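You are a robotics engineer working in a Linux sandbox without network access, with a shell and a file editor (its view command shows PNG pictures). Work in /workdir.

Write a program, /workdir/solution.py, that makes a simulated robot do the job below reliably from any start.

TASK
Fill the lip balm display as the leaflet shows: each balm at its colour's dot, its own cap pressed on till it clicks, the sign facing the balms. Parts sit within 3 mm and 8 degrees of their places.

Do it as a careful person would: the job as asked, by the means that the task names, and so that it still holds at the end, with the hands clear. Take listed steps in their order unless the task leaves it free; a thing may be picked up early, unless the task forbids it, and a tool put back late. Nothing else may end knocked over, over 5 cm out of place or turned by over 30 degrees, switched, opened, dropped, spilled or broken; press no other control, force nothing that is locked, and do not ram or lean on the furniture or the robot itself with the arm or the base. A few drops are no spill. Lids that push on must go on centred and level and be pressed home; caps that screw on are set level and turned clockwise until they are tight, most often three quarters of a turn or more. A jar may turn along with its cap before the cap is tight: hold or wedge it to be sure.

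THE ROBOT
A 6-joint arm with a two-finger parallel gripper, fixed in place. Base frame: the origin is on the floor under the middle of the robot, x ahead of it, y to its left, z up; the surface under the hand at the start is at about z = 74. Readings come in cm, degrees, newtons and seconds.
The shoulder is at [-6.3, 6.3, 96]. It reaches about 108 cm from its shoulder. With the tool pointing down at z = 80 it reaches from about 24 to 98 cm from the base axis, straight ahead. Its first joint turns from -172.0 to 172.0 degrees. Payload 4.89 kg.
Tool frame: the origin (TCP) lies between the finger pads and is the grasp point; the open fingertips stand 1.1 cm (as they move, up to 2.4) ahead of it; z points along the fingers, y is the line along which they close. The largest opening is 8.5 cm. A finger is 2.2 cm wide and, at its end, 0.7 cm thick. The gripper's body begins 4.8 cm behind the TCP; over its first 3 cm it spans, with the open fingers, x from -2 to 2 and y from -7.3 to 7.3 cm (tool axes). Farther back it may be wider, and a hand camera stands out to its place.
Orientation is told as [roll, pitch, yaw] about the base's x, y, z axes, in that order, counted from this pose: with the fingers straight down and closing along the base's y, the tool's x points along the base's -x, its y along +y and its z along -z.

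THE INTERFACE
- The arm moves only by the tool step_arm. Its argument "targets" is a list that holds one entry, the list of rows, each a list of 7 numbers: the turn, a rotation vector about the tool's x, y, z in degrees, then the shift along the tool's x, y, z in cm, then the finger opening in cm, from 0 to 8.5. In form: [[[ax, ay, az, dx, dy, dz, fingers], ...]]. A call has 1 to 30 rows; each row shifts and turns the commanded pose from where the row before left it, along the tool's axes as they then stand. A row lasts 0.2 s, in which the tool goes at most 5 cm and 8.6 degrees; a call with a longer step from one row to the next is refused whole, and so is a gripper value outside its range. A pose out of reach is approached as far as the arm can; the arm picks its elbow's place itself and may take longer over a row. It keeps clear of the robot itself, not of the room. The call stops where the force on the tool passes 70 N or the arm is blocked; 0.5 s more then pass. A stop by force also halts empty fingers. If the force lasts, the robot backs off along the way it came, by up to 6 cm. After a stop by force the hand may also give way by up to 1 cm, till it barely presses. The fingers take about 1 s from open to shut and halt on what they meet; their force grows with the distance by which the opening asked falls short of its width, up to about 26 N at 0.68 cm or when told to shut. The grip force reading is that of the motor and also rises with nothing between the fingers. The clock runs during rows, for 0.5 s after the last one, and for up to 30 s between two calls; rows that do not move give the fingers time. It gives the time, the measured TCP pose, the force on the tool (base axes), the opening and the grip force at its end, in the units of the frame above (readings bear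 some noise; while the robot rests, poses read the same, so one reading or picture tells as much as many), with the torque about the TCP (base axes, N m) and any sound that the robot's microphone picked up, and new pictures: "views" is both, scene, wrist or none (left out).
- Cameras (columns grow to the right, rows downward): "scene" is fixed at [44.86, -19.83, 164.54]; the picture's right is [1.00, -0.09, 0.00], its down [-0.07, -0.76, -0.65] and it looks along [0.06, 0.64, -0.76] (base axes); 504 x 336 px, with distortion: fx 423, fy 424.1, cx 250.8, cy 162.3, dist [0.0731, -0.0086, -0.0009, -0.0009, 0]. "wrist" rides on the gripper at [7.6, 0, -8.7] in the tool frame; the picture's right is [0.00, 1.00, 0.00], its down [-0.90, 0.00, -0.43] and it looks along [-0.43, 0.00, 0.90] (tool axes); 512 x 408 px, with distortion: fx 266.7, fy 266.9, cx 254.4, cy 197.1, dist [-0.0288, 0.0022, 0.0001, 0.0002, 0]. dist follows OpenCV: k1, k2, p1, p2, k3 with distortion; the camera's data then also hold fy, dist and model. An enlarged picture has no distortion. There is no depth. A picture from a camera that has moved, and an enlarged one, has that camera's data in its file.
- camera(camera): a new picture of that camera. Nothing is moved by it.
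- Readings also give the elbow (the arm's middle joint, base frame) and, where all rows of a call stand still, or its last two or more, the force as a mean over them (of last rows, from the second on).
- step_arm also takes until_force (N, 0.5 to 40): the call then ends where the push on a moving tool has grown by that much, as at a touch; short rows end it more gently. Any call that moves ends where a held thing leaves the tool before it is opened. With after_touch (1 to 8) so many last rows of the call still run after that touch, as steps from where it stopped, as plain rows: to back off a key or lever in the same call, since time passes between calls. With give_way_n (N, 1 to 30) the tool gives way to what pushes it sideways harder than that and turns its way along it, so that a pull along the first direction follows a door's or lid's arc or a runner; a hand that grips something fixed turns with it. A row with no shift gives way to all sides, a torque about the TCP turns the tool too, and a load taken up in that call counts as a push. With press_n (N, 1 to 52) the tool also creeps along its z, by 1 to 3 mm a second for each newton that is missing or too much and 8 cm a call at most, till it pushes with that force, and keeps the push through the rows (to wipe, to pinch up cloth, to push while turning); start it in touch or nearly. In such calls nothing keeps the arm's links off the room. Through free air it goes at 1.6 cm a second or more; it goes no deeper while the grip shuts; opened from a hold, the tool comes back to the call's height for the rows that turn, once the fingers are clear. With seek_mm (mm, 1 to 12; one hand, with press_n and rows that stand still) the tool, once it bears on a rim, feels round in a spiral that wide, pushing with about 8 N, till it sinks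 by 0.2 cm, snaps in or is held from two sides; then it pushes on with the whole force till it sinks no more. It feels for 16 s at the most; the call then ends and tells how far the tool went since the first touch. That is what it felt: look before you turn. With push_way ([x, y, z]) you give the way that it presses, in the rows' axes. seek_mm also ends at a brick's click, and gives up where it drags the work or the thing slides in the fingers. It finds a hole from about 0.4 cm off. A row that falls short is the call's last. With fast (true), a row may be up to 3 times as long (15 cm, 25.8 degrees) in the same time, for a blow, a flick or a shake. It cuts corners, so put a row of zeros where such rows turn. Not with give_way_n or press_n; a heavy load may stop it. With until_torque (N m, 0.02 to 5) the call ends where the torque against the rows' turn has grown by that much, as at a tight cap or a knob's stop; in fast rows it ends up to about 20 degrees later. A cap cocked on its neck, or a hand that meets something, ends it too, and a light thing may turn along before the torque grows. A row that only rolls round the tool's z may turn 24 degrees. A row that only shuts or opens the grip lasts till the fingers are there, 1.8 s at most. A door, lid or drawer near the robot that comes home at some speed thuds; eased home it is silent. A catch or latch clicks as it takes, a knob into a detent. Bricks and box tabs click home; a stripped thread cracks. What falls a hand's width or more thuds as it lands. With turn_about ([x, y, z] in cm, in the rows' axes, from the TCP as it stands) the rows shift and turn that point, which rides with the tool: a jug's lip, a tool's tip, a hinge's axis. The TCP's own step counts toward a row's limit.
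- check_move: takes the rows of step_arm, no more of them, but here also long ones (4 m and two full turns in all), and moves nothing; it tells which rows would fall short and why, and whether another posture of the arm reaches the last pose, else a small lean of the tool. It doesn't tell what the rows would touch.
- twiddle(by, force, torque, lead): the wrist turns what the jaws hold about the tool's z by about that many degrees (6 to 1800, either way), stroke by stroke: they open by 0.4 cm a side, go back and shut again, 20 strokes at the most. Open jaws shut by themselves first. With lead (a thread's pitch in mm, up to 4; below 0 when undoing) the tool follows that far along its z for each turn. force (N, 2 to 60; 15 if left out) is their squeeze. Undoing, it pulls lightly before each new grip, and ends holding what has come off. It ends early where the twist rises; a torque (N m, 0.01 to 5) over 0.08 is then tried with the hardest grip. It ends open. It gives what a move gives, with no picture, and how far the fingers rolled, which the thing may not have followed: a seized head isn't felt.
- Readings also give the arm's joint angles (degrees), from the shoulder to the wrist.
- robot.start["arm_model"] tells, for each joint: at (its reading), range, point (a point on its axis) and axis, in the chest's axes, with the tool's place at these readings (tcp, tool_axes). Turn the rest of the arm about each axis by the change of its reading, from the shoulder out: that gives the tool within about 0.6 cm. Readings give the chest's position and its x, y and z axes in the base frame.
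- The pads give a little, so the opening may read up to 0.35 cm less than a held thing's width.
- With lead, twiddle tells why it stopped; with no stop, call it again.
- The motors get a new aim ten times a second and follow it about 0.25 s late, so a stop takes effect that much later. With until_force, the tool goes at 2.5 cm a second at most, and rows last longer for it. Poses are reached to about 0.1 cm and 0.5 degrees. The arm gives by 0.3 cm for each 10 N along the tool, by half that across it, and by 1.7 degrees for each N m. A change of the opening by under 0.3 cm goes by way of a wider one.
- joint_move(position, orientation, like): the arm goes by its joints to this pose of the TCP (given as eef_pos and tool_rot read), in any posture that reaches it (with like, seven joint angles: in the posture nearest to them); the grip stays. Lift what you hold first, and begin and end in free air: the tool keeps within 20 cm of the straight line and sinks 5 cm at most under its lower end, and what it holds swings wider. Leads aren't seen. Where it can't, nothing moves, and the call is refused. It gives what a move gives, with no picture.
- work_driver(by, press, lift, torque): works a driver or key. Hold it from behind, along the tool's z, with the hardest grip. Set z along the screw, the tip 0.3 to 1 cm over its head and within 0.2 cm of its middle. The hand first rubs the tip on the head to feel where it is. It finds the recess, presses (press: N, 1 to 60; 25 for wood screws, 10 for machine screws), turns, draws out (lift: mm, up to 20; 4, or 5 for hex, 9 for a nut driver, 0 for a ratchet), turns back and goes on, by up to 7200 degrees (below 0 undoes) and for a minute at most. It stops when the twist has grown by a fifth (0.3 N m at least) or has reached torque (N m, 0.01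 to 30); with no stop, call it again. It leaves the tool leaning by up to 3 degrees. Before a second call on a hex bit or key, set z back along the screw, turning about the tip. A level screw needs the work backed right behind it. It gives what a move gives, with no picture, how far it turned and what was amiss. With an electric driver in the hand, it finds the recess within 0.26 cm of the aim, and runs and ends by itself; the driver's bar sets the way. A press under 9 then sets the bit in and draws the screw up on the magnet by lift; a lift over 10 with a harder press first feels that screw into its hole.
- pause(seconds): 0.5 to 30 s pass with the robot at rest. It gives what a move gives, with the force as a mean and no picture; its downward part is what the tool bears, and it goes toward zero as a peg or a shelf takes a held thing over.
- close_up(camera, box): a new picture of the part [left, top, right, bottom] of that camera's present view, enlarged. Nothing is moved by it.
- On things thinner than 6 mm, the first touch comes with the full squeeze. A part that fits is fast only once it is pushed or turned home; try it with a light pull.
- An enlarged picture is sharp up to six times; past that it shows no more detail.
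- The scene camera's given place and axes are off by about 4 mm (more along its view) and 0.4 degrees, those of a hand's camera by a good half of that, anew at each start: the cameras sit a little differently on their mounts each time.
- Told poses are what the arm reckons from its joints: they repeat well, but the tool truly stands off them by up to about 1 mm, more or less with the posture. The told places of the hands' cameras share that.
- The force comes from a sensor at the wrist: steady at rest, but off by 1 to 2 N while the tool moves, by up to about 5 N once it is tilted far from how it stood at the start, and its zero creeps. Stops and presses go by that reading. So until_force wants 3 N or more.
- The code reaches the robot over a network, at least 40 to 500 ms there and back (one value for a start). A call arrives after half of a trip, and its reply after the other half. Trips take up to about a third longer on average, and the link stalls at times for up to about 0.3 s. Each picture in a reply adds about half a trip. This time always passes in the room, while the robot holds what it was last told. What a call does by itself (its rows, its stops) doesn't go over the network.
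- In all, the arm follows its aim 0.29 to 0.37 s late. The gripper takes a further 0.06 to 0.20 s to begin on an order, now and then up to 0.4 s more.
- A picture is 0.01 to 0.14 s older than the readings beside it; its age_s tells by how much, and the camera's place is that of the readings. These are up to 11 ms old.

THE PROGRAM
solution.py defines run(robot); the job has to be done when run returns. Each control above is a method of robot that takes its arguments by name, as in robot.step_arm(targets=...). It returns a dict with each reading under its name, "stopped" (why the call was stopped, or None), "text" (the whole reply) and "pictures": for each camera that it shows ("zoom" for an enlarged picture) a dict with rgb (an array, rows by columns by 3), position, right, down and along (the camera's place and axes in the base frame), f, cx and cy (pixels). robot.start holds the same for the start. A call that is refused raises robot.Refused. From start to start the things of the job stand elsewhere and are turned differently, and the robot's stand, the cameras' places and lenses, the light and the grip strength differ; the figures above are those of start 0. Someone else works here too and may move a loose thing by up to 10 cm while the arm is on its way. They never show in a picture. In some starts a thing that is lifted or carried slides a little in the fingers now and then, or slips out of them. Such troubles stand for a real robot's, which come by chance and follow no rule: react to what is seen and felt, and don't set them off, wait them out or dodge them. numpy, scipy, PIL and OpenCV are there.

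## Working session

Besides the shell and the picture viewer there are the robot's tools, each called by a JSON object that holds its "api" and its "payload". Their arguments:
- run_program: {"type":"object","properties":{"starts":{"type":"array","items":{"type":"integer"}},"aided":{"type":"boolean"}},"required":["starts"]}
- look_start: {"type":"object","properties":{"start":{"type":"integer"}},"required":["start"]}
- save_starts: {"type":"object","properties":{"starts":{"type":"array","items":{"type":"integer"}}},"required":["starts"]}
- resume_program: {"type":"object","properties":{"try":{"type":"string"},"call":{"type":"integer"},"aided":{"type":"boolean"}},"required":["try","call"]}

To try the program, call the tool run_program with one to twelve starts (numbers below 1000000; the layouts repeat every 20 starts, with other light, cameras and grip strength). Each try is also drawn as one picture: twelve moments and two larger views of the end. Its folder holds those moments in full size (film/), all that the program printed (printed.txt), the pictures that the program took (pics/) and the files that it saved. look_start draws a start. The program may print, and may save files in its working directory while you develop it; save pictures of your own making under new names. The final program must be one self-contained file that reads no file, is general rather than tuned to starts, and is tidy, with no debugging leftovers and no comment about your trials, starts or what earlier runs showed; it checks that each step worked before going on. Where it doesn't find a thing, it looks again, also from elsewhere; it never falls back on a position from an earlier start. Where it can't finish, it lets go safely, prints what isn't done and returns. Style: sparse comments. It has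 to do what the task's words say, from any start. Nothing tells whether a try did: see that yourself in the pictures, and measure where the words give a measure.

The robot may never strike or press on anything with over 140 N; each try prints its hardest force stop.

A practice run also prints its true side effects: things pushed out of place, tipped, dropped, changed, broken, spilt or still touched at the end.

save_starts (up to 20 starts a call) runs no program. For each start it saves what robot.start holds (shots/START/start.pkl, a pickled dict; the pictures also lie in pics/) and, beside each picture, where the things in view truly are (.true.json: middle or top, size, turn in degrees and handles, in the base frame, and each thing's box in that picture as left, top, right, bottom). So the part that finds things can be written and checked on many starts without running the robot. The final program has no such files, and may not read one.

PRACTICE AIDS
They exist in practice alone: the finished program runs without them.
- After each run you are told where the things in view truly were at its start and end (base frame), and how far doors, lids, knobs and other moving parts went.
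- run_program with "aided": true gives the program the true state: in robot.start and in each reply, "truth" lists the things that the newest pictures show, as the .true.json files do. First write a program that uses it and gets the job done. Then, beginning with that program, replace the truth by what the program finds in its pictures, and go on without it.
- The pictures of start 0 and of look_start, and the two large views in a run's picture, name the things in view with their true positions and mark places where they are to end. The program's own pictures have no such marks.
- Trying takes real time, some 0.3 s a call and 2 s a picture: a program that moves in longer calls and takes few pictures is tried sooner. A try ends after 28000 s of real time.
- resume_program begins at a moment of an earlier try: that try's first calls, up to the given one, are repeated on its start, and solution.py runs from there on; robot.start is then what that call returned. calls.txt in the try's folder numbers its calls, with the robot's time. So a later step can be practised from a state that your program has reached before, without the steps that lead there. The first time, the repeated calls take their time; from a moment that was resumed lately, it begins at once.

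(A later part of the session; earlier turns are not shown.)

```bash
cd /workdir && cat dev/p5_find.py dev/p6_plan.py
```

```text
# ---------------------------------------------------------------- finding things

BLOCK_SPREAD = np.array([1, 1, 1, 3, 3, 3.])
WIDE_REACHES = (.8, .6, .4, .25, .15, .1, .1)
LEAST_AGREEMENT = .4
GRID_STEP = .2
GRID = GRID_STEP * np.stack(np.meshgrid(np.arange(-19, 20), np.arange(-19, 20)), -1)
CIRCLE = np.column_stack([BEARINGS, np.zeros(len(BEARINGS))])


def middle_of(kind, T):
    return apply(T, (0, 0, SIGN_HALF[2] if kind == 'sign' else LENGTH[kind] / 2))


def turned_over(kind, T):
    """The same coloured stretch, with foot and top exchanged."""
    return T @ pose((0, 0, sum(PAINTED[kind])), turn(Y, 180))


def is_same(kind, A, B, reach, degrees):
    """Whether two poses cover the same place, whichever end is the top."""
    middle = (0, 0, np.mean(PAINTED[kind]))
    return norm(apply(A, middle) - apply(B, middle)) < reach and abs(A[:3, 2] @ B[:3, 2]) >= np.cos(np.radians(degrees)) - 1e-9


def guess_block(views, z):
    """Block poses that would explain the coloured dots in the pictures, likeliest first."""
    dots = []
    for view in views:
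        for colour in COLOURS:
            for blob in view.blobs(colour, view.scale(view.at_height(view.centre, z))):
                point = view.at_height(blob.middle, z)
                slant = abs(unit(point - view.eye)[2])
                if .2 < blob.area / view.scale(point) ** 2 / slant < 1.7 and not blob.cut:
                    dots.append((HOLE_X[colour], point))
    found = []
    for (xa, a), (xb, b) in combinations(dots, 2):
        if xa != xb and abs(norm(b - a) / abs(xb - xa) - 1) < .12:
            way = unit((b - a) * (xb - xa))
            near = [(x, p) for x, p in dots if norm(a + (x - xa) * way - p) < 1]
            axes = turn(Z, heading(way))
            origin = np.mean([p - axes @ (x, DOT_Y, 0) for x, p in near], 0)
            found.append((len({x for x, _ in near}), abs(xb - xa), pose(origin, axes)))
    return [T for count, _, T in sorted(found, key=lambda f: f[:2], reverse=True) if count >= 3]


def calibrate(views, block_poses):
    """The error of the camera's mount that makes the block stand still from view to view."""
    marks = np.array([(x, y, 0) for x in HOLE_X.values() for y in (DOT_Y, HOLE_Y, SLOT_Y)])
    seen = [view.project(apply(T, marks)) for view, T in zip(views, block_poses)]

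    def misses(x):
        points, parts = apply(block_poses[0] @ twist(x[:6]), marks), [x[6:9] / 3, x[9:] * 20]
        for view, pixels in zip(views, seen):
            view.pose = view.told @ twist(x[6:])
            parts.append((view.project(points) - pixels).ravel() / (.25 * view.scale(points.mean(0))))
        return np.concatenate(parts)

    x = least_squares(misses, np.zeros(12), x_scale=[1, 1, 1, .05, .05, .05] * 2).x
    error = .25 * np.sqrt(np.mean(misses(x)[6:] ** 2))
    return twist(x[6:]), block_poses[0] @ twist(x[:6]), error


def is_upright(T):
    return abs(T[2, 2]) > .7


def patch_outline(view, kind, T):
    """How far the coloured stretch reaches along each bearing; a balm's neck hides the far half of its rim."""
    eye, rims = apply(inverse(T), view.eye), []
    for s, side in zip(PAINTED[kind], (-1, 1)):
        hidden = kind == 'balm' and side * (eye[2] - s) > 0
        rims.append(CIRCLE[(CIRCLE @ unit(eye * (1, 1, 0)) > -.3) | (not hidden)] * RADIUS[kind] + Z * s)
    return (view.project(apply(T, np.vstack(rims))) @ BEARINGS.T).max(0)


def guess_part(view, blob, kind, supports):
    """The standing and the lying pose on each support that would best give this patch."""
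    middle, found = np.mean(PAINTED[kind]), {}
    for axis, floors in product([Z] + [turn(Z, a) @ X for a in range(0, 180, 12)], (supports[:2], supports)):
        pixel, lift = blob.middle, middle if axis[2] else RADIUS[kind]
        for _ in range(2):
            ray = view.rays(pixel)
            index, depth = first_hit(floors, view.eye - lift * Z, ray[None])
            centre = view.eye + min(depth[0], 200) * ray
            T = along(centre - axis * middle, axis)
            miss = blob.outline - patch_outline(view, kind, T)
            shift = 2 * miss @ BEARINGS / len(BEARINGS)
            pixel = pixel + shift
        error, key = np.std(miss - BEARINGS @ shift), (axis[2], index[0])
        if index[0] >= 0 and error < found.get(key, (.7 * view.scale(centre),))[0]:
            found[key] = error, T
    return [T for _, T in found.values()]


def agreement(views, part, T, others):
    """From 0 to 1, how well the pictures show the part's colour where this pose has it, and nowhere near."""
    solids, middle = placed(T, part_solids(*part)), middle_of(part[0], T)
    paints = np.array([s.paint or '' for s in solids] + [''])
    areas = np.zeros(3)
    for view in views:
        pixels = view.project(middle) + GRID * view.scale(middle)
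        if not view.inside(pixels).any():
            continue
        rays = view.rays(pixels)
        index, depth = first_hit(solids, view.eye, rays)
        expected = paints[index] == part[1]
        near = view.inside(pixels) & (cv2.dilate(expected.astype(np.uint8), np.ones((11, 11), np.uint8)) > 0)
        depth = np.where(index >= 0, depth, norm(middle - view.eye))[near]
        screens = view.blockers + list(others)
        front, ahead = first_hit(screens, view.eye, rays[near])
        known = (ahead > depth - .3) & ~np.array([s.paint == part[1] for s in screens] + [False])[front]
        seen, expected = view.sample(part[1], pixels)[near][known], expected[near][known]
        areas += GRID_STEP ** 2 * np.array([seen[expected].sum(), (1 - seen[expected]).sum(), seen[~expected].sum()])
    both, missing, extra = areas
    # Lettering hides part of a balm's colour.
    return both / (both + missing * (.4 if part[0] == 'balm' else .8) + 2.5 * extra + .5)


def settle(views, part, T, others):
    """Fits a part that rests on something; several pictures can tell its height and slope too."""
    free = len(views) > 1
    spread = (1, 1, .06, .5, .5, .01) if is_upright(T) else (.3 if free else .06, 1, 1, 20, 8 if free else .5, .01)
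    return fit_edges(views, part_solids(*part), T, np.array(spread), others, (.5, .35, .2, .12, .1)).pose


def candidates(part, views, desk):
    """(Agreement, pose) for the places where a loose part may be, best first; which end is its top is left open."""
    (kind, colour), supports = part, desk.supports()
    marks = [] if desk.block is None else placed(desk.block, block_marks())
    twins = [s._replace(half=s.half + .15) for s in desk.part_solids([part]) + marks if s.paint == colour]
    others = desk.solids([part]) + twins
    solid = supports[:2] + placed(desk.mat, HOLDERS + LEAFLET)
    guesses = [desk.loose[part]] if part in desk.loose else []
    guesses += [desk.block @ desk.home(part)] if desk.has_home(part) else []
    for view in views:
        for blob in view.blobs(colour, view.scale(view.at_height(view.centre, desk.height))):
            point = view.at_height(blob.middle, desk.height + 1)
            x, y, _ = apply(inverse(desk.mat), point)
            on_desk = DESK_X[0] < x < DESK_X[1] and DESK_Y[0] < y < DESK_Y[1] + 4
            if on_desk and .7 < blob.area / view.scale(point) ** 2 < 16:
                guesses += guess_part(view, blob, kind, supports)

    def ranked(poses):
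        poses = [T for T in poses if clearance(moved_balls(T, part_balls(kind)), solid) > -.9
                 and clearance(moved_balls(T, part_balls(kind)[3:]), supports[2:]) > -.9]
        return sorted(((agreement(views, part, T, others), T) for T in poses), key=lambda c: -c[0])

    tried = []
    for value, T in ranked(guesses):
        close = [other for other in tried if is_same(kind, T, other, 4, 90)]
        if value > .15 and len(tried) < 6 and len(close) < 3 and not any(is_same(kind, T, c, .4, 15) for c in close):
            tried.append(T)
    return [c for c in ranked(settle(views, part, T, others) for T in tried) if c[0] > LEAST_AGREEMENT]


def locate(parts, views, desk):
    """Poses for those of the parts that the pictures show; a balm and its cap may not share a patch."""
    found = {}
    for colour in COLOURS:
        own = [part for part in parts if part[1] == colour]
        options = [candidates(part, views, desk) + [(LEAST_AGREEMENT, None)] for part in own]
        picks = [pick for pick in product(*options) if len(pick) < 2 or any(T is None for _, T in pick)
                 or norm(pick[0][1][:2, 3] - pick[1][1][:2, 3]) > 4]
        best = max(picks, key=lambda pick: sum(value for value, _ in pick))
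        found.update({part: T for part, (_, T) in zip(own, best) if T is not None})
    return found


def white_outline(views, T, others):
    """How sharp the pictures are where a balm in this pose would have its white foot and neck."""
    solids = [s._replace(paint=None if s.paint else 'print') for s in placed(T, part_solids('balm', 'red'))]
    slopes = [np.zeros(1)]
    for view in views:
        for _, points, normals in visible_edges(view, solids, others):
            s = apply(inverse(T), points)[:, 2]
            keep = (abs(s - PAINTED['balm'][0]) > .1) & (abs(s - PAINTED['balm'][1]) > .1)
            span = int(.07 * view.scale(points[0])) + 1
            lines = view.project(points)[:, None] + np.arange(-span, span + 1.)[:, None] * normals[:, None]
            light = np.log(view.sample('rgb', lines) + .05)
            slopes.append(np.minimum(norm(np.gradient(light, axis=1)).max(1), .12)[keep])
    return np.concatenate(slopes).mean()


def hollowness(view, T):
    """How uneven the end of a cap that faces the camera is, or None if it cannot be seen well."""
    facing = unit(view.eye - middle_of('cap', T)) @ T[:3, 2]
    rings = np.array([CIRCLE * r + Z * (LENGTH['cap'] if facing > 0 else 0) for r in (.15, .35, .52, .6, .73)])
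    points = apply(T, rings)
    if abs(facing) < .3 or not view.shows(points).all():
        return None
    light = view.sample('dark', view.project(points))
    return abs(light[4] - light[3]).mean() + light[:4].std()


def is_reversed(views, kind, T, others):
    """Whether this pose has top and foot the wrong way round, or None if the pictures do not tell."""
    if kind == 'balm':
        as_is, reverse = (white_outline(views, P, others) + 1e-6 for P in (T, turned_over(kind, T)))
        note('ends', as_is / reverse)
        if is_upright(T):
            return as_is / reverse < (.7 if T[2, 2] > 0 else 1.4)
        return None if 1 / 1.3 < as_is / reverse < 1.3 else as_is < reverse
    ends = [(hollowness(view, T), (view.eye - middle_of(kind, T)) @ T[:3, 2] > 0) for view in views]
    note('ends', ends)
    votes = {(hollow > .3) == is_top for hollow, is_top in ends if hollow is not None}
    return votes.pop() if len(votes) == 1 else None


# ---------------------------------------------------------------- choosing grasps and places

Grasp = namedtuple('Grasp', 'pose opening')
TIP = 2.39
# Where the fingertips come to lie, from the part's foot.
GRIP_AT = {'balm': 2.7, 'cap': .35, 'sign': 7.6}
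THICKNESS = {'balm': 1.6, 'cap': 1.7, 'sign': .4}
# How far each part goes in past its mouth, and how high over that it is lined up.
TRAVEL = {'balm': SOCKET_DEPTH, 'cap': LENGTH['balm'] - NECK_FOOT, 'sign': SOCKET_DEPTH}
HOVER = 1.2
MOST_TILT_TO_FIT, MOST_TILT_TO_STAND = 33, 62
# The camera would meet the desk beyond this tilt; a squat cap rights itself from what is left.
MOST_TILT_WITH_CAP = 45


def upright_tilt(held):
    """The tilt of the hand at which a part with this pose in the tool's frame stands upright."""
    axis = TOOL_DOWN @ held[:3, 2]
    return 90. if abs(axis[1]) > .7 else np.degrees(np.arctan2(axis[0], axis[2]))


def in_hand(tool, T, kind):
    """The pose that a part takes in the tool's frame once the pads have centred it."""
    held = inverse(tool) @ T
    if abs(held[1, 2]) > .7:
        return shifted(held, -Y * middle_of(kind, held)[1])
    z, y = unit(held[:3, 2] * (1, 0, 1)), Y * (np.sign(held[1, 1]) if kind == 'sign' else 1)
    return pose(held[:3, 3] * (1, 0, 1), np.column_stack([np.cross(y, z), y, z]))


def resting(kind, T, floor):
    """The pose that a part settles into when it is let go just over the floor."""
    middle = middle_of(kind, T)
    if is_upright(T):
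        return pose((*middle[:2], floor))
    axis = unit(T[:3, 2] * (1, 1, 0))
    return along(np.r_[middle[:2], floor + RADIUS[kind]] - axis * LENGTH[kind] / 2, axis)


def grasp_options(kind, T):
    """Yields (cost, tool pose, width): first those from which the part can be fitted or stood up."""
    axis = T[:3, 2]

    def at(tip, axes):
        return pose(tip - TIP * axes[:, 2], axes)

    if kind == 'sign':
        for yaw, tilt in product((0, 180), (0, 10, -10, 20, -20, 30, -30)):
            yield abs(tilt) / 8, T @ at(GRIP_AT[kind] * Z, tool_axes(yaw, tilt)), THICKNESS[kind]
    elif is_upright(T):
        tilts = (0, 7, -7, 14, -14, 22, -22, 30, -30) if axis[2] > 0 else (45, -45, 35, -35, 55, -55)
        foot = T[:3, 3] if axis[2] > 0 else apply(T, LENGTH[kind] * Z)
        for yaw, tilt in product(range(0, 360, 15), tilts):
            rise = max(GRIP_AT[kind], .25 + 1.1 * abs(np.sin(np.radians(tilt))))
            tip = foot + rise * axis * np.sign(axis[2])
            yield abs(abs(tilt) - abs(tilts[0])) / 8, at(tip, tool_axes(yaw, tilt)), THICKNESS[kind]
    else:
        for side, lean, lift in product((1, -1), (45, 40, 50, 35, 55, 30, 60, 15, 0, -15, -30), (0, .2)):
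            sin, cos = abs(np.sin(np.radians(lean))), np.cos(np.radians(lean))
            tip = apply(T, (1.1 * cos + (.05 if kind == 'cap' else 2.3)) * Z)
            tip[2] += .2 + lift + 1.1 * sin - RADIUS[kind]
            cost = 5 * lift + (abs(lean - 45) / 15 if lean >= 30 else 8 + abs(lean) / 15)
            yield cost, at(tip, tool_axes(heading(-side * axis), side * lean)), THICKNESS[kind]
        for yaw, offset in product((90, -90), (0, .5, -.5)) if kind == 'cap' else ():
            axes = tool_axes(heading(axis) + yaw)
            yield 10 + abs(offset), at(middle_of(kind, T) + offset * axes[:, 0] - .6 * Z, axes), LENGTH[kind]


def by_cost(options, extra_cost):
    """Yields the options in the order of their cost plus a dearer extra one, which is None where they fail."""
    waiting = []
    for cost, option in sorted(options, key=lambda o: o[0]) + [(np.inf, None)]:
        waiting.sort(key=lambda w: w[0])
        while waiting and waiting[0][0] <= cost:
            yield waiting.pop(0)[1]
        extra = None if option is None else extra_cost(option)
        if extra is not None:
            waiting.append((cost + extra, option))


class Planner:
    """Lists the hand's poses for taking and leaving parts, best first."""

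    def __init__(self, hand):
        self.hand, self.desk = hand, hand.desk

    def turn_cost(self, T):
        """Prefers the middle of the wrist's range and, with a load, little turning."""
        arm, radial = self.hand.arm, abs(wrap(tool_angles(T)[0] - heading(T[:3, 3]))) / 150
        return radial / 2 + norm(arm.angles(T) - arm.angles(arm.aim)) / 70 if self.hand.load else radial

    def crowding(self, T, rise, opening, solids, wanted=1.):
        """A cost for coming down to T among these solids, or None if the hand would touch them."""
        if self.hand.gap(T, solids[:2], opening) < .03:
            return None
        gap = self.hand.gap(T, solids[2:], opening)
        for share in (1, .5, .25):
            gap = min(gap, self.hand.gap(shifted(T, share * rise * Z), solids[2:], opening)) if gap > 0 else gap
        return 5 * max(0, wanted - gap) ** 2 / wanted ** 2 if gap > .12 else None

    def approach_rise(self, T):
        return max(5., self.desk.height + 8.3 - apply(T, TIP * Z)[2])

    def grasp_cost(self, part, grasp):
        on_its_balm = part[0] == 'cap' and is_same('cap', self.desk.loose[part], self.desk.block @ self.desk.home(part), 1, 20)
        solids = self.desk.solids([part, ('balm', part[1])] if on_its_balm else [part])
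        return self.crowding(grasp.pose, self.approach_rise(grasp.pose), grasp.opening, solids)

    def grasps(self, part, T):
        options = [(cost + self.turn_cost(G) + dearer, Grasp(G, round(width + room, 1)))
                   for cost, G, width in grasp_options(part[0], T) for room, dearer in ((1.6, 0), (.8, 1.2))]
        return by_cost(options, lambda grasp: self.grasp_cost(part, grasp))

    def fittings(self, part, held):
        """Tool poses that hold the part in its place."""
        kind, goal = part[0], self.desk.block @ self.desk.home(part)
        if abs(upright_tilt(held)) > MOST_TILT_TO_FIT:
            return iter(())
        solids = self.desk.solids([part, ('balm', part[1])])
        mouth = apply(goal, TRAVEL[kind] * Z * (kind != 'cap'))

        def extra_cost(T):
            cost = self.crowding(T, TRAVEL[kind] + HOVER, round(THICKNESS[kind] + .8, 1), solids)
            eye = (shifted(T, (TRAVEL[kind] + HOVER) * Z) @ self.hand.mount)[:3, 3]
            hidden = (first_hit(solids, eye, unit(mouth + CIRCLE - eye))[1] < norm(mouth - eye) - 1.5).mean()
            return None if cost is None else cost + 2 * hidden

        poses = [goal @ pose(axes=turn(Z, spin)) @ inverse(held) for spin in range(0, 1 if kind == 'sign' else 360, 15)]
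        return by_cost([(self.turn_cost(T), T) for T in poses], extra_cost)

    def rests(self, part, held):
        """Tool poses that leave the part on a free patch of the desk: upright if that can be, else lying."""
        kind, tilt = part[0], upright_tilt(held)
        if abs(tilt) > MOST_TILT_TO_STAND:
            tilt -= 90 * np.sign(tilt)
        if kind == 'cap':
            tilt = min(tilt, MOST_TILT_WITH_CAP)
        solids, here = self.desk.solids([part]), self.hand.arm.pose[:3, 3]
        opening = round(max(self.hand.arm.width, THICKNESS[kind]) + 1.6, 1)
        options = []
        for x, y in product(range(-45, 46, 5), (-14, -18, -22)):
            spot = self.desk.on_mat(x, y)
            room = clearance(np.array([[*spot + Z, 0]]), solids[2:])
            if room < 4.5 or not 42 < norm(spot[:2]) < 80:
                continue
            for yaw in range(0, 360, 30):
                T = pose(spot, tool_axes(yaw, tilt))
                ends = apply(T @ held, [0 * Z, LENGTH[kind] * Z])
                low = ends[:, 2].min() - RADIUS[kind] * norm((T @ held)[:2, 2])
                low = min(low, apply(T, [(-1.1, 0, TIP), (1.1, 0, TIP)])[:, 2].min() - .06)
                T = shifted(T, spot - np.r_[ends.mean(0)[:2], low])
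                options.append((norm((spot - here)[:2]) / 15 + (9 - room) / 3 + self.turn_cost(T), T))

        def extra_cost(T):
            next_grasps = (G for cost, G, _ in grasp_options(kind, resting(kind, T @ held, self.desk.height)) if cost < .5)
            if any(self.crowding(G, 6, 3.3, solids) == 0 for G in next_grasps):
                return self.crowding(T, 6, opening, solids, 2.5)
            return None

        return by_cost(options, extra_cost)
```

```bash
cd /workdir && cat dev/p7_eyes.py
```

```text
# ---------------------------------------------------------------- looking

ROUND_PARTS = list(product(('balm', 'cap'), COLOURS))
PARTS = ROUND_PARTS + [SIGN]
FAR_SPOT, NEAR_SPOT = np.array([-2.9, 0, 25.7]), np.array([0, 0, 11.])
# Sweeps over the desk: where to look, in the mat's frame, and how the hand is turned from facing the wall.
SWEEPS = ([(-36, -8, 0), (-12, -8, 0), (12, -8, 0), (36, -8, 0)],
          [(42, 3, -45), (20, 0, 30), (-5, 0, -40), (-25, 3, 50), (-45, 3, -30)],
          [(-45, -24, 0), (-15, -24, 0), (15, -24, 0), (45, -24, -30)])


def name_of(part):
    return ' '.join(word for word in part[::-1] if word)


class Eyes:
    """Finds and measures things with the hand's camera, and notes them on the desk."""

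    def __init__(self, hand):
        self.hand, self.desk = hand, hand.desk
        self.ends_known, self.seen_in = set(), {}
        pictures, fingers = hand.robot.start['pictures'], placed(hand.arm.pose, hand_solids(hand.arm.width))
        self.first_views = View(pictures['scene']), View(pictures['wrist'], None, fingers)

    def forget(self, part):
        self.ends_known.discard(part)
        self.seen_in.pop(part, None)

    def look_from(self, target, spot, yaw, tilts=(0, 8, 16, 24), skip=()):
        """Brings the camera to see the target, as near to this yaw as it can; False if it cannot."""
        turns = sorted(product((0, 15, -15, 30, -30, 50, -50), tilts), key=lambda c: abs(c[0]) / 2 + abs(c[1] - tilts[0]))
        choices = [(yaw + by, tilt) for by, tilt in turns]
        return self.hand.travel_to_first(self.hand.view_poses(target, spot, choices, skip)) is not None

    def sweep(self, stops):
        views = []
        for x, y, yaw in stops:
            if self.look_from(self.desk.on_mat(x, y), FAR_SPOT, heading(self.desk.mat[:3, 1]) + yaw, skip=self.desk.parts()):
                views.append(self.hand.snap())
        return views

    def find_mat(self):
        """Finds the mat, and confirms it from near the robot before the hand goes over the desk."""
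        hand, views = self.hand, list(self.first_views)
        centre = np.r_[views[0].at_height(views[0].centre, TABLE_GUESS + 9)[:2], TABLE_GUESS + MAT_HEIGHT]
        for by in (0, -25, 25):
            facing = heading(centre) + by
            hand.move(pose(turn(Z, facing) @ (42, 0, TABLE_GUESS + 31), tool_axes(facing, 32)), 4.)
            views.append(hand.snap())
            place, yaw, score = fit_mat(views, centre, heading(centre) - 90, 40, 88)
            note('mat', place, yaw, score, fit_mat(views[2:], np.r_[place, centre[2]], yaw, 3, 3)[2])
            if fit_mat(views[2:], np.r_[place, centre[2]], yaw, 3, 3)[2] > .2:
                self.place_mat(place, yaw, TABLE_GUESS)
                return
        raise Trouble('the mat is not to be seen')

    def place_mat(self, place, yaw, height):
        self.desk.mat = pose((*place, height), turn(Z, yaw))
        self.desk.loose[SIGN] = self.desk.mat @ SIGN_HOME

    def refit_mat(self, views):
        place, yaw, score = fit_mat(views, self.desk.on_mat(0, 0, MAT_HEIGHT), heading(self.desk.mat[:3, 0]), 4, 4)
        note('mat again', place, yaw, score)
        if score < .3:
            raise Trouble('the mat is not where it seemed to be')
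        self.place_mat(place, yaw, self.desk.height)

    def fit_block(self, views, start, spread=BLOCK_SPREAD, reaches=WIDE_REACHES):
        inserts = [s for part, T in self.desk.fitted.items() for s in placed(start @ T, part_solids(*part))]
        fit = fit_edges(views, block_marks(), start, spread, inserts, reaches)
        note('block', fit.share, fit.count, (fit.pose - start)[:3, 3])
        return fit.pose if fit.share > .6 and fit.count > 60 else None

    def find_block(self, views):
        """Looks for the block in these pictures, and for as long as need be in further ones."""
        for stops in ((),) + SWEEPS:
            views = views + self.sweep(stops)
            guesses = guess_block(views, self.desk.height + BLOCK_HEIGHT + MAT_HEIGHT / 2)
            for guess in ([] if self.desk.block is None else [self.desk.block]) + guesses[:4]:
                found = self.fit_block(views, guess)
                if found is not None:
                    self.desk.block = found
                    return
        raise Trouble('the block is not to be seen')

    def block_picture(self, xs=(-11, 11)):
        return self.hand.snap(apply(self.desk.block, [(x, y, 0) for x in xs for y in (-3.6, 3.2)]))

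    def calibrate(self):
        """Learns how the camera sits on the hand, and the desk's height, from the block seen from several sides."""
        desk, views, poses = self.desk, [], []
        facing = heading(desk.mat[:3, 1])
        for yaw, tilt in [(-90, 0), (-30, 0), (0, 25), (30, 0), (90, 0), (0, -15)] * 3:
            if len(views) < 6 and self.look_from(apply(desk.block, .01 * Z), np.array([2., 0, 14]), facing + yaw, (tilt,)):
                view = self.block_picture()
                found = self.fit_block([view], desk.block)
                if found is None:
                    views, poses = [], []
                    self.find_block([self.hand.snap()])
                else:
                    views.append(view), poses.append(found)
        if len(views) < 3:
            raise Trouble('too few views of the block')
        mount_error, block, error = calibrate(views, poses)
        note('calibrated', len(views), error, mount_error[:3, 3])
        if error > .06:
            raise Trouble('the views of the block disagree')
        self.hand.mount_error, desk.block = mount_error, block
        base = apply(inverse(desk.mat) @ block, ball_grid(np.linspace(-12, 12, 49), (-3.5, 0, 3.5), (-BLOCK_HEIGHT,), 0)[:, :3])
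        on_mat = (abs(base[:, :2]) < MAT_HALF).all(1)
        desk.mat = shifted(desk.mat, Z * (base[:, 2] - MAT_HEIGHT * on_mat).min())
        note('height', desk.height)

    def find_parts(self, views):
        """Finds all loose balms and caps anew in these pictures."""
        desk = self.desk
        for part in ROUND_PARTS:
            desk.loose.pop(part, None)
        for _ in range(2):
            missing = [part for part in ROUND_PARTS if part not in desk.parts() and part != self.hand.holding]
            desk.loose.update(locate(missing, views, desk))
        self.ends_known.clear()
        self.seen_in = {part: views for part in desk.loose}
        note('survey', len(views), [name_of(p) for p in ROUND_PARTS if p not in desk.parts()])

    def search(self, part, near=None):
        """Sweeps the desk, and looks about the place where it was lost, until the part has been seen."""
        if part == SIGN:
            self.desk.loose[SIGN] = self.desk.mat @ SIGN_HOME
            return
        views, around = [], []
        if near is not None:
            x, y, _ = apply(inverse(self.desk.mat), near)
            around = [[(x, y, -50), (x, y, 50)]]
        for stops in [SWEEPS[0]] + around + list(SWEEPS[1:]):
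            views = views + self.sweep(stops)
            if stops is SWEEPS[0]:
                self.find_block(views)
            self.find_parts(views)
            if part in self.desk.loose:
                return
        raise Trouble(f'the {name_of(part)} is not to be seen')

    def examine(self, part):
        """Measures a loose part in a close picture, and tells its top from its foot if the pictures show that."""
        desk, kind, view = self.desk, part[0], self.part_picture(part)
        before, others = desk.loose[part], desk.solids([part])
        unmoved = agreement([view], part, settle([view], part, before, others), others) > LEAST_AGREEMENT
        views = self.seen_in[part] = (self.seen_in.get(part, []) if unmoved else []) + [view]
        T = locate([part], views, desk).get(part)
        if T is None:
            del desk.loose[part]
            raise Trouble(f'the {name_of(part)} is not where it was')
        T = settle([view], part, T if T[:3, 2] @ before[:3, 2] > 0 else turned_over(kind, T), others)
        if not is_same(kind, T, before, 1.5, 25):
            self.ends_known.discard(part)
        wrong_way = is_reversed([v for v in views if v.scale(T[:3, 3]) > 25], kind, T, others)
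        if wrong_way is not None:
            T = turned_over(kind, T) if wrong_way else T
            self.ends_known.add(part)
        note('examined', part, unmoved, wrong_way, middle_of(kind, T), T[:3, 2])
        desk.loose[part] = T

    def part_picture(self, part):
        kind = part[0]
        return self.hand.snap(middle_of(kind, self.desk.part_pose(part)), 4.2 if kind == 'balm' else 2.8)

    def inspect(self, part):
        """Looks at a lying part from several sides until it is clear which end is its top."""
        T = self.desk.loose[part]
        middle, looks = middle_of(part[0], T), 0
        yaws = sorted((heading(T[:3, 2]) + by for by in (0, 180, 90, 270)), key=lambda a: abs(wrap(a - heading(middle))))
        for yaw in yaws:
            if self.look_from(middle, NEAR_SPOT, yaw, (10, 20, 0, -10), [part]):
                self.examine(part)
                looks += 1
                if looks > 1 and part in self.ends_known or is_upright(self.desk.loose[part]):
                    return

    def sign_pictures(self):
        """Two pictures of the sign's printed face."""
        views, T = [], self.desk.part_pose(SIGN)
        for by in (-30, 30, 0, -55, 55):
            if len(views) < 2 and self.look_from(middle_of('sign', T), np.array([0, 0, 14.]), heading(T[:3, 1]) + by,
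                                                 (15, 25, 5, -5), self.desk.parts()):
                views.append(self.hand.snap(middle_of('sign', T), 12))
        return views

    def measure_sign(self, views):
        """The sign's pose, if these pictures show its outline and the stripe on its face."""
        T, others = self.desk.part_pose(SIGN), self.desk.solids([SIGN])[2:]
        spread, fits = np.array([1, 1, .5, 4, 1, 3.]), []
        for y, first in product((0, .5, -.5, 1.2, -1.2), (0, 3)):
            fits.append(fit_edges(views, [SIGN_FACE, SIGN_TOP], T @ pose(y * Y), spread, others, WIDE_REACHES[first:], T))
            if fits[-1].share > .9:
                break
        best = max(fits, key=lambda fit: fit.share)
        stripe = [view.sample(colour, view.project(points))[view.shows(points, others)]
                  for view in views for colour in COLOURS for points in [apply(best.pose, STRIPE[colour])]]
        stripe = np.mean([seen.max() for seen in stripe if len(seen)] or [0])
        note('sign', len(fits), best.share, best.count, stripe, middle_of('sign', best.pose))
        if best.share < .78 or stripe < .25:
            raise Trouble('the sign is not where it was')
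        return best.pose

    def measure_load(self, resting=False):
        """Measures how the held part sits in the fingers; unless it still rests on something, it may have slid."""
        hand = self.hand
        (part, held), tool = hand.load, hand.arm.pose
        kind, T = part[0], tool @ held
        if part == SIGN:
            view, shape = hand.snap(apply(T, [(x, 0, 10) for x in (1.5 * held[0, 0], 9 * held[0, 0])]), .7, False), [SIGN_TOP]
        else:
            view, shape = hand.snap(middle_of(kind, T), 2.8 if kind == 'balm' else 2, False), part_solids(*part)
        if resting:
            starts, spread = [T], (.2, .08, .08) if is_upright(T) else (.08, .08, .2)
        else:
            ways = [-Z] if abs(upright_tilt(held)) < 20 else [-Z, tool[:3, 2], unit(tool[:3, 2] * 1.4 + Z)]
            starts = [T] + [shifted(T, slide * way) for way in ways for slide in (.35, .7, 1.1)]
            spread = (.03 if len(ways) == 1 else .3, .05, .4)
        turns = (.2, .2, .4) if part == SIGN else (.3, 1., .01)
        others = self.desk.part_solids()
        fits = [fit_edges([view], shape, start, np.r_[spread, turns], others, (.25, .15, .1, .08, .08)) for start in starts]
        best = max(fits, key=lambda fit: fit.share + (part != SIGN and agreement([view], part, fit.pose, others)))
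        drift = inverse(T) @ best.pose
        note('load', best.share, best.count, best.swell, drift[:3, 3], np.degrees(cv2.Rodrigues(drift[:3, :3])[0]))
        hand.load = part, inverse(tool) @ best.pose

    def measure_place(self, part):
        """Measures the block about the part's place and, for a cap, its balm; False if the block was elsewhere."""
        desk, (kind, colour) = self.desk, part
        middle = np.clip(HOLE_X.get(colour, 0), -5, 5)
        view = self.block_picture((-11, 11) if part == SIGN else (middle - 6, middle + 6))
        found = self.fit_block([view], desk.block, np.array([.5, .5, .2, 1, 1, 2.]))
        if found is None:
            self.find_block([self.hand.snap()])
            return False
        desk.block, balm = found, ('balm', colour)
        if kind == 'cap':
            self.check_fitted(balm, [self.hand.snap(apply(desk.part_pose(balm), 4.5 * Z), 2.8)])
        return True

    def check_fitted(self, part, views):
        """Checks that a part sits in its place, and notes just how."""
        desk, kind = self.desk, part[0]
        T, others = desk.block @ desk.home(part), desk.solids([part])
        if part == SIGN:
            found, value = self.measure_sign(views), 1
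        else:
            spread = np.array((.04, .04, .1, 2, 2, .01) if kind == 'balm' else (.15, .15, .15, 2, 2, .01))
            found = fit_edges(views, part_solids(*part), T, spread, others, (.4, .25, .15, .1, .1)).pose
            dots = [s._replace(half=s.half + .15) for s in placed(desk.block, block_marks()) if s.paint == part[1]]
            value = agreement(views, part, found, others + dots)
        off = norm(middle_of(kind, found) - middle_of(kind, T))
        note('fitted', part, value, off, (inverse(T) @ found)[:3, 3], angle(found[:3, 2], T[:3, 2]))
        if value > LEAST_AGREEMENT and off < .3 and angle(found[:3, 2], T[:3, 2]) < 8:
            desk.fitted[part] = inverse(desk.block) @ found
            return
        desk.fitted.pop(part)
        if value > LEAST_AGREEMENT:
            desk.loose[part] = found
        if kind == 'balm':
            desk.fitted.pop(('cap', part[1]), None)
        raise Trouble(f'the {name_of(part)} is not in its place')
```

```bash
cd /workdir && cat dev/p8_job.py dev/rec.py dev/inject.py
```

```text
# ---------------------------------------------------------------- the job

MOST_TRIES = 10


class Job:
    def __init__(self, robot):
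        self.desk = Desk()
        self.hand = Hand(robot, self.desk)
        self.arm, self.eyes, self.planner = self.hand.arm, Eyes(self.hand), Planner(self.hand)
        self.lost_at, self.misses, self.taken_at = {}, Counter(), None

    def has_grip(self):
        return self.arm.width > .6 * THICKNESS[self.hand.holding[0]]

    def feel(self, goal, force, stride=.08):
        """Creeps toward goal until it meets this force; returns whether it did."""
        stopped = self.arm.line(goal, stride, until_force=force)
        note('feel', bool(stopped), (goal - self.arm.pose)[:3, 3], self.arm.force)
        if self.hand.load and not self.has_grip():
            raise Trouble(f'the {name_of(self.hand.holding)} has slipped out')
        return bool(stopped)

    def choose_grasp(self, part):
        """The best grasp from which the part can be fitted or, failing that, be left somewhere better."""
        T, fallback = self.desk.loose[part], None
        for grasp in islice(self.planner.grasps(part, T), 30):
            held = in_hand(grasp.pose, T, part[0])
            fits = next(self.planner.fittings(part, held), None) is not None
            rests = not (fits or fallback or part == SIGN) and next(self.planner.rests(part, held), None) is not None
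            if (fits or rests) and self.hand.route(shifted(grasp.pose, self.planner.approach_rise(grasp.pose) * Z)):
                if fits or T[2, 2] < .7:
                    return grasp
                fallback = grasp
        if fallback is None:
            raise Trouble(f'no way to take the {name_of(part)}')
        return fallback

    def approach(self, part):
        """Brings the open hand over the part; returns the grasp, corrected by a last look."""
        desk, eyes, kind = self.desk, self.eyes, part[0]
        self.arm.grip(3.2)
        for _ in range(4):
            if part == SIGN:
                desk.loose[SIGN] = eyes.measure_sign(eyes.sign_pictures())
            elif not is_upright(desk.loose[part]) and part not in eyes.ends_known:
                eyes.inspect(part)
            before, grasp = desk.loose[part], self.choose_grasp(part)
            rise = self.planner.approach_rise(grasp.pose)
            note('grasp', part, tool_angles(grasp.pose), grasp.opening)
            self.arm.grip(grasp.opening)
            self.hand.travel(shifted(grasp.pose, rise * Z))
            if part == SIGN:
                return grasp
            eyes.examine(part)
            now = desk.loose[part]
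            goal = shifted(grasp.pose, middle_of(kind, now) - middle_of(kind, before))
            if (now[:3, 2] @ before[:3, 2] > 0 and is_same(kind, now, before, 1.2, 6)
                    and self.planner.grasp_cost(part, grasp._replace(pose=goal)) is not None):
                return grasp._replace(pose=goal)
        raise Trouble(f'the {name_of(part)} does not look the same twice')

    def pick(self, part):
        hand, arm, kind = self.hand, self.arm, part[0]
        grasp = self.approach(part)
        rise = self.planner.approach_rise(grasp.pose)
        hand.move(shifted(grasp.pose, (rise - 1) * Z))
        hand.move(shifted(grasp.pose, .5 * Z), .5, until_force=6)
        if self.feel(grasp.pose, 4, .1):
            hand.rise(.15)
        arm.grip(0.)
        T = self.desk.loose.pop(part)
        note('gripped', arm.width, arm.force)
        self.eyes.forget(part)
        if not -.25 < arm.width - THICKNESS[kind] < .45:
            arm.grip(grasp.opening)
            raise Trouble(f'the {name_of(part)} is not between the fingers')
        hand.load, self.taken_at = (part, in_hand(arm.pose, T, kind)), arm.aim
        self.eyes.measure_load(resting=True)
        hand.rise(4.5 if is_upright(T) else 3)

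    def let_go(self, room):
        """Opens the fingers by this much; returns the pose that the part had."""
        held, self.hand.load = self.hand.load[1], None
        T = self.arm.pose @ held
        self.arm.grip(round(self.arm.width + room, 1))
        return T

    def set_down(self):
        hand, (part, held) = self.hand, self.hand.load
        above = hand.travel_to_first(shifted(T, 2.5 * Z) for T in self.planner.rests(part, held))
        if above is None:
            raise Trouble(f'no place to leave the {name_of(part)}')
        note('rest', tool_angles(above))
        if not self.feel(shifted(above, -1.1 * Z), 4, .3):
            self.feel(shifted(above, -3.2 * Z), 3)
        hand.rise(.05)
        self.desk.loose[part] = resting(part[0], self.let_go(1.6), self.desk.height)
        self.misses[part] = 0
        hand.rise(6)

    def line_up(self, part):
        """Holds the part over its place, as both are seen from there; returns the tool's pose for seating it."""
        hand, arm, desk = self.hand, self.arm, self.desk
        rise = TRAVEL[part[0]] + HOVER
        for _ in range(4):
            hovers = (shifted(T, rise * desk.block[:3, 2]) for T in self.planner.fittings(*hand.load))
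            if hand.travel_to_first(hovers) is None:
                return None
            for _ in range(3):
                if not self.has_grip():
                    raise Trouble(f'the {name_of(part)} has slipped out')
                self.eyes.measure_load()
                if not self.eyes.measure_place(part):
                    break
                goal, now = desk.block @ desk.home(part), arm.pose @ hand.load[1]
                change = goal[:3, :3] @ now[:3, :3].T if part == SIGN else swing(now[:3, 2], goal[:3, 2])
                error, (x, y, z) = np.degrees(norm(cv2.Rodrigues(change)[0].ravel())), apply(inverse(goal), now[:3, 3])
                note('line up', error, x, y, z - rise)
                if error < (.5 if part == SIGN else 2.5) and np.hypot(x, y) < .6:
                    return shifted(arm.aim, (goal - now)[:3, 3])
                if error > 8 or np.hypot(x, y) > 1.5:
                    break
                axes = change @ arm.aim[:3, :3]
                hand.move(pose(apply(goal, rise * Z) - axes @ hand.load[1][:3, 3], axes), 1.)
        raise Trouble(f'the {name_of(part)} will not line up')

    def insert(self, part, seat):
        hand, arm, kind = self.hand, self.arm, part[0]
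        up, mouth = (self.desk.block @ self.desk.home(part))[:3, 2], TRAVEL[kind]

        def at(height):
            return shifted(seat, height * up)

        def height():
            return (arm.pose - seat)[:3, 3] @ up

        arm.sounds.clear()
        hand.move(at(max(height(), mouth + .8)), 1.)
        if self.feel(at(mouth + .4), 5, .3) or self.feel(at(.6), 8):
            arm.seek(-up, 9)
            note('sought', height(), arm.reading['text'].split('\n')[-1][:200], (arm.aim - at(height()))[:3, 3])
            seat = shifted(arm.aim, -height() * up)
        if height() < mouth - .4:
            self.feel(at(-1.3 if kind == 'cap' else -.7), 15 if kind == 'cap' else 5)
            if kind == 'cap' and not arm.sounds:
                self.feel(shifted(arm.aim, -1.2 * up), 22)
        note('seated', height(), arm.force, arm.sounds)
        if not (arm.sounds if kind == 'cap' else height() < mouth - .7):
            self.misses[part] += 1
            hand.move(at(height() + mouth + HOVER), 1.)
            raise Trouble(f'the {name_of(part)} does not go home')
        hand.move(shifted(arm.aim, up * .03 * max(arm.force @ up, 0)))
        self.let_go(.9)
        self.desk.fitted[part] = self.desk.home(part)
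        hand.move(shifted(arm.aim, 5 * up), 1.5)

    def advance(self, part):
        """Takes the part one step on: into its place, or onto the desk where it is easier to take."""
        desk, eyes = self.desk, self.eyes
        if not self.hand.load:
            if part not in desk.loose:
                eyes.search(part, self.lost_at.get(part))
            self.lost_at[part] = desk.loose[part][:3, 3]
            self.pick(part)
        seat = self.line_up(part) if self.misses[part] < 2 or part == SIGN else None
        if seat is not None:
            self.insert(part, seat)
            if part != SIGN:
                eyes.check_fitted(part, [eyes.part_picture(part)])
        elif part == SIGN:
            raise Trouble('no way to the slot')
        else:
            self.set_down()

    def check_display(self):
        views = self.eyes.sign_pictures()
        self.eyes.find_block(views)
        for part in list(self.desk.fitted):
            self.eyes.check_fitted(part, views)

    def put_back(self):
        """Returns the load to where it was taken from."""
        self.hand.travel(shifted(self.taken_at, 5 * Z))
        self.feel(self.taken_at, 5, .3)
        part = self.hand.holding
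        self.desk.loose[part] = self.let_go(1.6)
        self.hand.rise(6)

    def recover(self):
        """Raises the hand, and notes whether it still holds its load."""
        hand = self.hand
        if hand.load and not self.has_grip():
            self.lost_at[hand.holding], hand.load = self.arm.pose[:3, 3], None
        if self.desk.mat is not None:
            self.arm.line(hand.over(self.arm.aim, 9), 1.5)

    def attempt(self, step, *arguments):
        try:
            step(*arguments)
            return True
        except (Trouble, self.arm.robot.Refused) as trouble:
            print(f'setback: {trouble}')
            self.recover()
            return False

    def get_bearings(self):
        eyes = self.eyes
        eyes.find_mat()
        views = eyes.sweep(SWEEPS[0])
        eyes.refit_mat(views)
        eyes.find_block(views)
        eyes.calibrate()
        for view in views:
            view.pose = view.told @ self.hand.mount_error
        eyes.refit_mat(views)
        eyes.find_parts(views)

    def next_part(self, tries):
        """Balms come first, then caps, then the sign; of each kind, those that stand and have given no trouble."""
        desk = self.desk
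        left = [part for part in PARTS if part not in desk.fitted and desk.has_home(part) and tries[part] < MOST_TRIES]
        due = [part for part in left if part[0] == left[0][0]]
        return min(due, default=None, key=lambda p: (tries[p] // 3, p in desk.loose and not is_upright(desk.loose[p])))

    def work(self):
        """Returns whether the display was seen to be as the desk's notes have it."""
        if not any(self.attempt(self.get_bearings) for _ in range(3)):
            return False
        tries = Counter()
        while tries[None] < 5:
            part = self.hand.holding or self.next_part(tries)
            tries[part] += 1
            if part is None:
                if self.attempt(self.check_display):
                    return True
            elif tries[part] <= MOST_TRIES:
                self.attempt(self.advance, part)
            elif not self.attempt(self.put_back) and tries[part] > MOST_TRIES + 2:
                self.lower_and_let_go()
        return False

    def lower_and_let_go(self):
        self.arm.line(shifted(self.arm.aim, (self.desk.height - self.hand.lowest(self.arm.aim)) * Z), .4, until_force=5)
        if self.hand.load:
            self.let_go(1.6)
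        self.recover()


def run(robot):
    job = Job(robot)
    checked = job.work()
    job.recover()
    left = [name_of(part) for part in PARTS if part not in job.desk.fitted]
    if left:
        print('not in place: ' + ', '.join(left))
    print('the display is filled' if checked and not left else 'the job is not done, or could not be checked')


import pickle as _pickle, time as _time
class _Rec:
    def __init__(s, robot):
        s.r, s.start, s.Refused, s.log = robot, robot.start, robot.Refused, []
        s.keep('start', {}, robot.start, 0)
    def keep(s, name, kw, r, dt):
        r = dict(r); r['pictures'] = {c: {k: v for k, v in p.items() if k != 'rgb'} for c, p in (r.get('pictures') or {}).items()}
        s.log.append((name, kw, r, dt))
    def __getattr__(s, name):
        def call(**kw):
            t = _time.time(); r = getattr(s.r, name)(**kw); s.keep(name, kw, r, _time.time() - t); return r
        return call
_run = run
def run(robot):
    r = _Rec(robot); globals()['REC'] = r; t = _time.time()
    try: _run(r)
    finally:
        _pickle.dump((r.log, globals().get('EXTRA')), open('log.pkl', 'wb'))
        pics = [l[3] for l in r.log[1:] if l[2]['pictures']]
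        print('WALL %.0f s, calls %d (%.0f s), pictures %d (%.0f s)' % (_time.time() - t, len(r.log), sum(l[3] for l in r.log), len(pics), sum(pics)))

def _fmt(v):
    if isinstance(v, (float, np.floating)): return '%.2f' % v
    if isinstance(v, np.ndarray): return '[' + ' '.join(_fmt(float(x)) for x in v.ravel()) + ']'
    if isinstance(v, (list, tuple)): return '(' + ' '.join(_fmt(x) for x in v) + ')'
    return str(v)
def note(*a):
    import builtins
    with open('notes.txt', 'a') as f: f.write('%d t%.0f ' % (len(REC.log) - 1, next(l[2]['t'] for l in REC.log[::-1] if 't' in l[2])) + ' '.join(_fmt(x) for x in a) + '\n')
def print(*a):
    import builtins
    builtins.print(*a); note('PRINT', *a)
    j = globals().get('JOB')
    if j: EXTRA.append((len(REC.log) - 1, _copy.deepcopy(j.desk.__dict__), j.hand.mount_error, _copy.deepcopy(j.hand.load), j.arm.aim))
import copy as _copy
EXTRA = []
_init = Job.__init__
def _keep(self, robot):
    _init(self, robot); globals()['JOB'] = self
Job.__init__ = _keep
# usage: inject.py start:mode ...  -> appends fault injection to solution.py
import sys,pickle
table={}
for a in sys.argv[1:]:
    st,mode=a.split(':'); e=pickle.load(open(f'/workdir/shots/{st}/start.pkl','rb'))['eef_pos']; table['%.1f %.1f'%tuple(e[:2])]=(mode,int(st))
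open('/workdir/solution.py','a').write('''
_TABLE=%r
def _mode():
    m,s=_TABLE.get('%%.1f %%.1f'%%tuple(REC.start['eef_pos'][:2]),('',0))
    if 'RNG' not in globals(): globals()['RNG']=np.random.default_rng(s)
    return m
_line_up=Job.line_up
_drops=Counter()
def _drop(job):
    _drops[job.hand.holding]+=1; note('INJECT drop',job.hand.holding,job.arm.pose[:3,3]); job.arm.grip(3.); job.arm.grip(0.); raise Trouble('injected drop')
def _bad_line_up(self,part):
    seat=_line_up(self,part); m=_mode()
    if seat is not None and m=='side':
        e=turn(Z,RNG.uniform(0,360))@X*RNG.uniform(.2,.4); note('INJECT',e); seat=shifted(seat,e)
    if seat is not None and m=='hover' and part!=SIGN and not _drops[part] and RNG.random()<.35:
        self.arm.line(shifted(self.arm.aim,turn(Z,RNG.uniform(0,360))@X*RNG.uniform(0,1.2)+Z*RNG.uniform(0,3)),1.); _drop(self)
    return seat
Job.line_up=_bad_line_up
_move=Hand.move
def _bad_move(self,goal,stride=2.,**o):
    m=_mode()
    if self.load and stride>4 and not _drops[self.holding] and norm((goal-self.arm.aim)[:2,3])>5 and (m=='carry' and self.holding!=SIGN and RNG.random()<.4 or m=='sign' and self.holding==SIGN and RNG.random()<.7):
        _move(self,self.arm.between(self.arm.aim,goal,[RNG.uniform(.1,1)])[0],stride); _drop(JOB)
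    _move(self,goal,stride,**o)
Hand.move=_bad_move
'''%table)
```

View /workdir/start0/pics/000_scene.png

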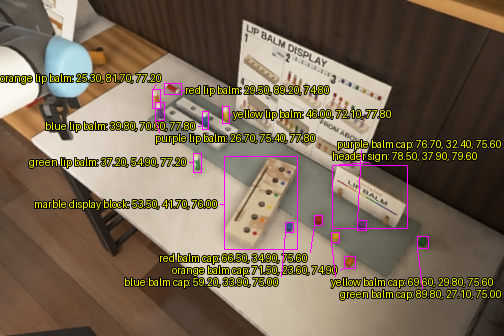

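```bash
cd /workdir && ls; ls tries 2>/dev/null | tail -30; cat dev/n.sh dev/show.py dev/t12.py dev/t9.py dev/stops.py; nproc; free -g
```

```text
dev
pics
runs
shots
solution.py
start0
# usage: n.sh run from to [exclude-regex]
awk -v a=$2 -v b=$3 '$1>=a && $1<=b' runs/$1/notes.txt | grep -v -E " (${4:-zzz}) " | sed 's/stopped in row \([0-9]*\): /@\1 /; s/; the commanded pose is now the measured one//; s/the force on the tool changed by as much as was asked; the commanded pose now lies on the row.s line, as far along as the tool got/touch/' | cut -c1-170
exec(open('/workdir/dev/load.py').read())
# show.py run cols idx...
log,ex=load('runs/'+sys.argv[1]); ims=[]
for i in map(int,sys.argv[3:]):
    while not log[i][2]['pictures']: i+=1
    im=list(log[i][2]['pictures'].values())[0]['rgb'].copy(); cv2.putText(im,str(i),(5,20),0,.7,(0,255,255),2); ims.append(im)
sheet(ims,int(sys.argv[2]),size=(512,408))
exec(open('/workdir/dev/load.py').read())
np.set_printoptions(precision=2,suppress=True,linewidth=200)
def note(*a): print('  note',*[np.round(x,2) if isinstance(x,(float,np.ndarray)) else x for x in a])
class R: pass
def job_at(d,k):
    log,ex=load('runs/'+d); i,dd,err,ld,aim=ex[k]
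    r=R(); r.start=log[0][2]; job=Job(r); job.desk.__dict__.update(dd); job.hand.mount_error=err; job.hand.load=ld; job.arm.aim=aim
    j=i
    while 'eef_pos' not in log[j][2]: j-=1
    job.arm.reading=log[j][2]; job.arm.opening=log[j][1]['targets'][0][-1][6]
    return job,log,i
def true_of(log,i,name):
    for j in range(i,-1,-1):
        for t in log[j][2].get('truth') or []:
            if name in t['name'] and log[j][2]['pictures']: return j,t['centre'],t['yaw'],t['tilt']
exec(open('/workdir/dev/load.py').read())
# kinematic dry run of the plans
def note(*a): pass
class R: pass
for st in (range(20) if len(sys.argv)<2 else map(int,sys.argv[1:])):
  TR={t['name']:t for t in json.load(open(glob.glob(f'shots/{st}/pics/000_scene*.true.json')[0]))['things']}
  for flip in (0,1)[:1+any(t['tilt']>45 for t in TR.values())]:
    r=R(); r.start=pickle.load(open(f'shots/{st}/start.pkl','rb'))
    job=Job(r); desk,hand,pl,arm=job.desk,job.hand,job.planner,job.arm; arm.reading=dict(arm.reading); rows=[0]
    def line(goal,stride=4,**o):
        rows[0]+=arm.steps_needed(arm.aim,goal,stride,1.8*stride if stride>1 else 3)+4; arm.aim=goal; y,t,ro=tool_angles(goal); arm.reading.update(eef_pos=goal[:3,3],tool_rot=[ro,-t,y])
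    def width(w): arm.opening=w; arm.reading['width']=w
    arm.line=line
    desk.mat=pose([*(np.array(TR['header sign']['centre'][:2])-[21.55,-15.9]),74],turn(Z,-45))
    b=TR['marble display block']; desk.block=pose(np.array(b['centre'])+1.5*Z,turn(Z,b['yaw'])); desk.loose[SIGN]=desk.mat@SIGN_HOME
    for kind,c in ROUND_PARTS:
        t=TR.get(f'{c} lip balm' if kind=='balm' else f'{c} balm cap')
        if t is None: continue
        a=turn(Z,t['yaw']+90+180*flip)@X if t['tilt']>45 else Z
        desk.loose[kind,c]=along(np.array(t['centre'])-a*LENGTH[kind]/2,a)
    out=[]; t0=time.time()
    for part in sorted(ROUND_PARTS,key=lambda p:(p[0],p in desk.loose and not is_upright(desk.loose[p])))+[SIGN]:
        n=(part[1] or ' ')[0]+part[0][0]; steps=[]
        try:
          while part in desk.loose and len(steps)<5:
            width(3.2); g=job.choose_grasp(part); width(g.opening); hand.travel(shifted(g.pose,pl.approach_rise(g.pose)*Z)); line(g.pose)
            T=desk.loose.pop(part); hand.load=part,in_hand(g.pose,T,part[0]); width(THICKNESS[part[0]]); hand.rise(4.5 if is_upright(T) else 3); rows[0]=0
            h=hand.travel_to_first(shifted(P,(TRAVEL[part[0]]+HOVER)*Z) for P in pl.fittings(*hand.load))
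            if h is None:
                if part==SIGN: raise Trouble('no way')
                h=hand.travel_to_first(shifted(P,2.5*Z) for P in pl.rests(*hand.load))
                if h is None: raise Trouble('no rest')
                desk.loose[part]=resting(part[0],shifted(h,-2.5*Z)@hand.load[1],74)
            steps.append('%.0f>%.0f(%.0fs)'%(tool_angles(g.pose)[1],tool_angles(h)[1],rows[0]/5)); hand.load=None; hand.rise(3.5)
        except Trouble as e: steps.append('!!'+str(e)); hand.load=None; desk.loose.pop(part,None)
        if len(steps)>1 or part==SIGN or '!!' in ''.join(steps): out.append(n+':'+','.join(steps))
        desk.fitted[part]=desk.home(part)
    hand.snap=lambda *a:1
    print(st,flip,' '.join(out),'views',len(job.eyes.sign_pictures()),'%.1fs'%(time.time()-t0),flush=True)
exec(open('/workdir/dev/load.py').read())
np.set_printoptions(precision=1,suppress=True,linewidth=200)
for d in sys.argv[1:]:
    log,ex=pickle.load(open(f'runs/{d}/log.pkl','rb'))
    for i,(n,kw,r,dt) in enumerate(log):
        s=str(r.get('stopped'))
        if s!='None' and 'changed by as much' not in s and 'held thing' not in s:
            T,w=toolpose(log,i); P,_=toolpose(log,i-1); m=ex[0][1]['mat']
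            print(d,i,s[:70],'\n  from',apply(inverse(m),P[:3,3]),tool_angles(P),'at',apply(inverse(m),T[:3,3]),tool_angles(T),'F',np.array(r['force']),'tq',r['wrist_torque'],'joints',r['joint angles'],'elbow',apply(inverse(m),r['elbow']))
2
               total        used        free      shared  buff/cache   available
Mem:               3           0           3           0           0           3
Swap:              0           0           0
```

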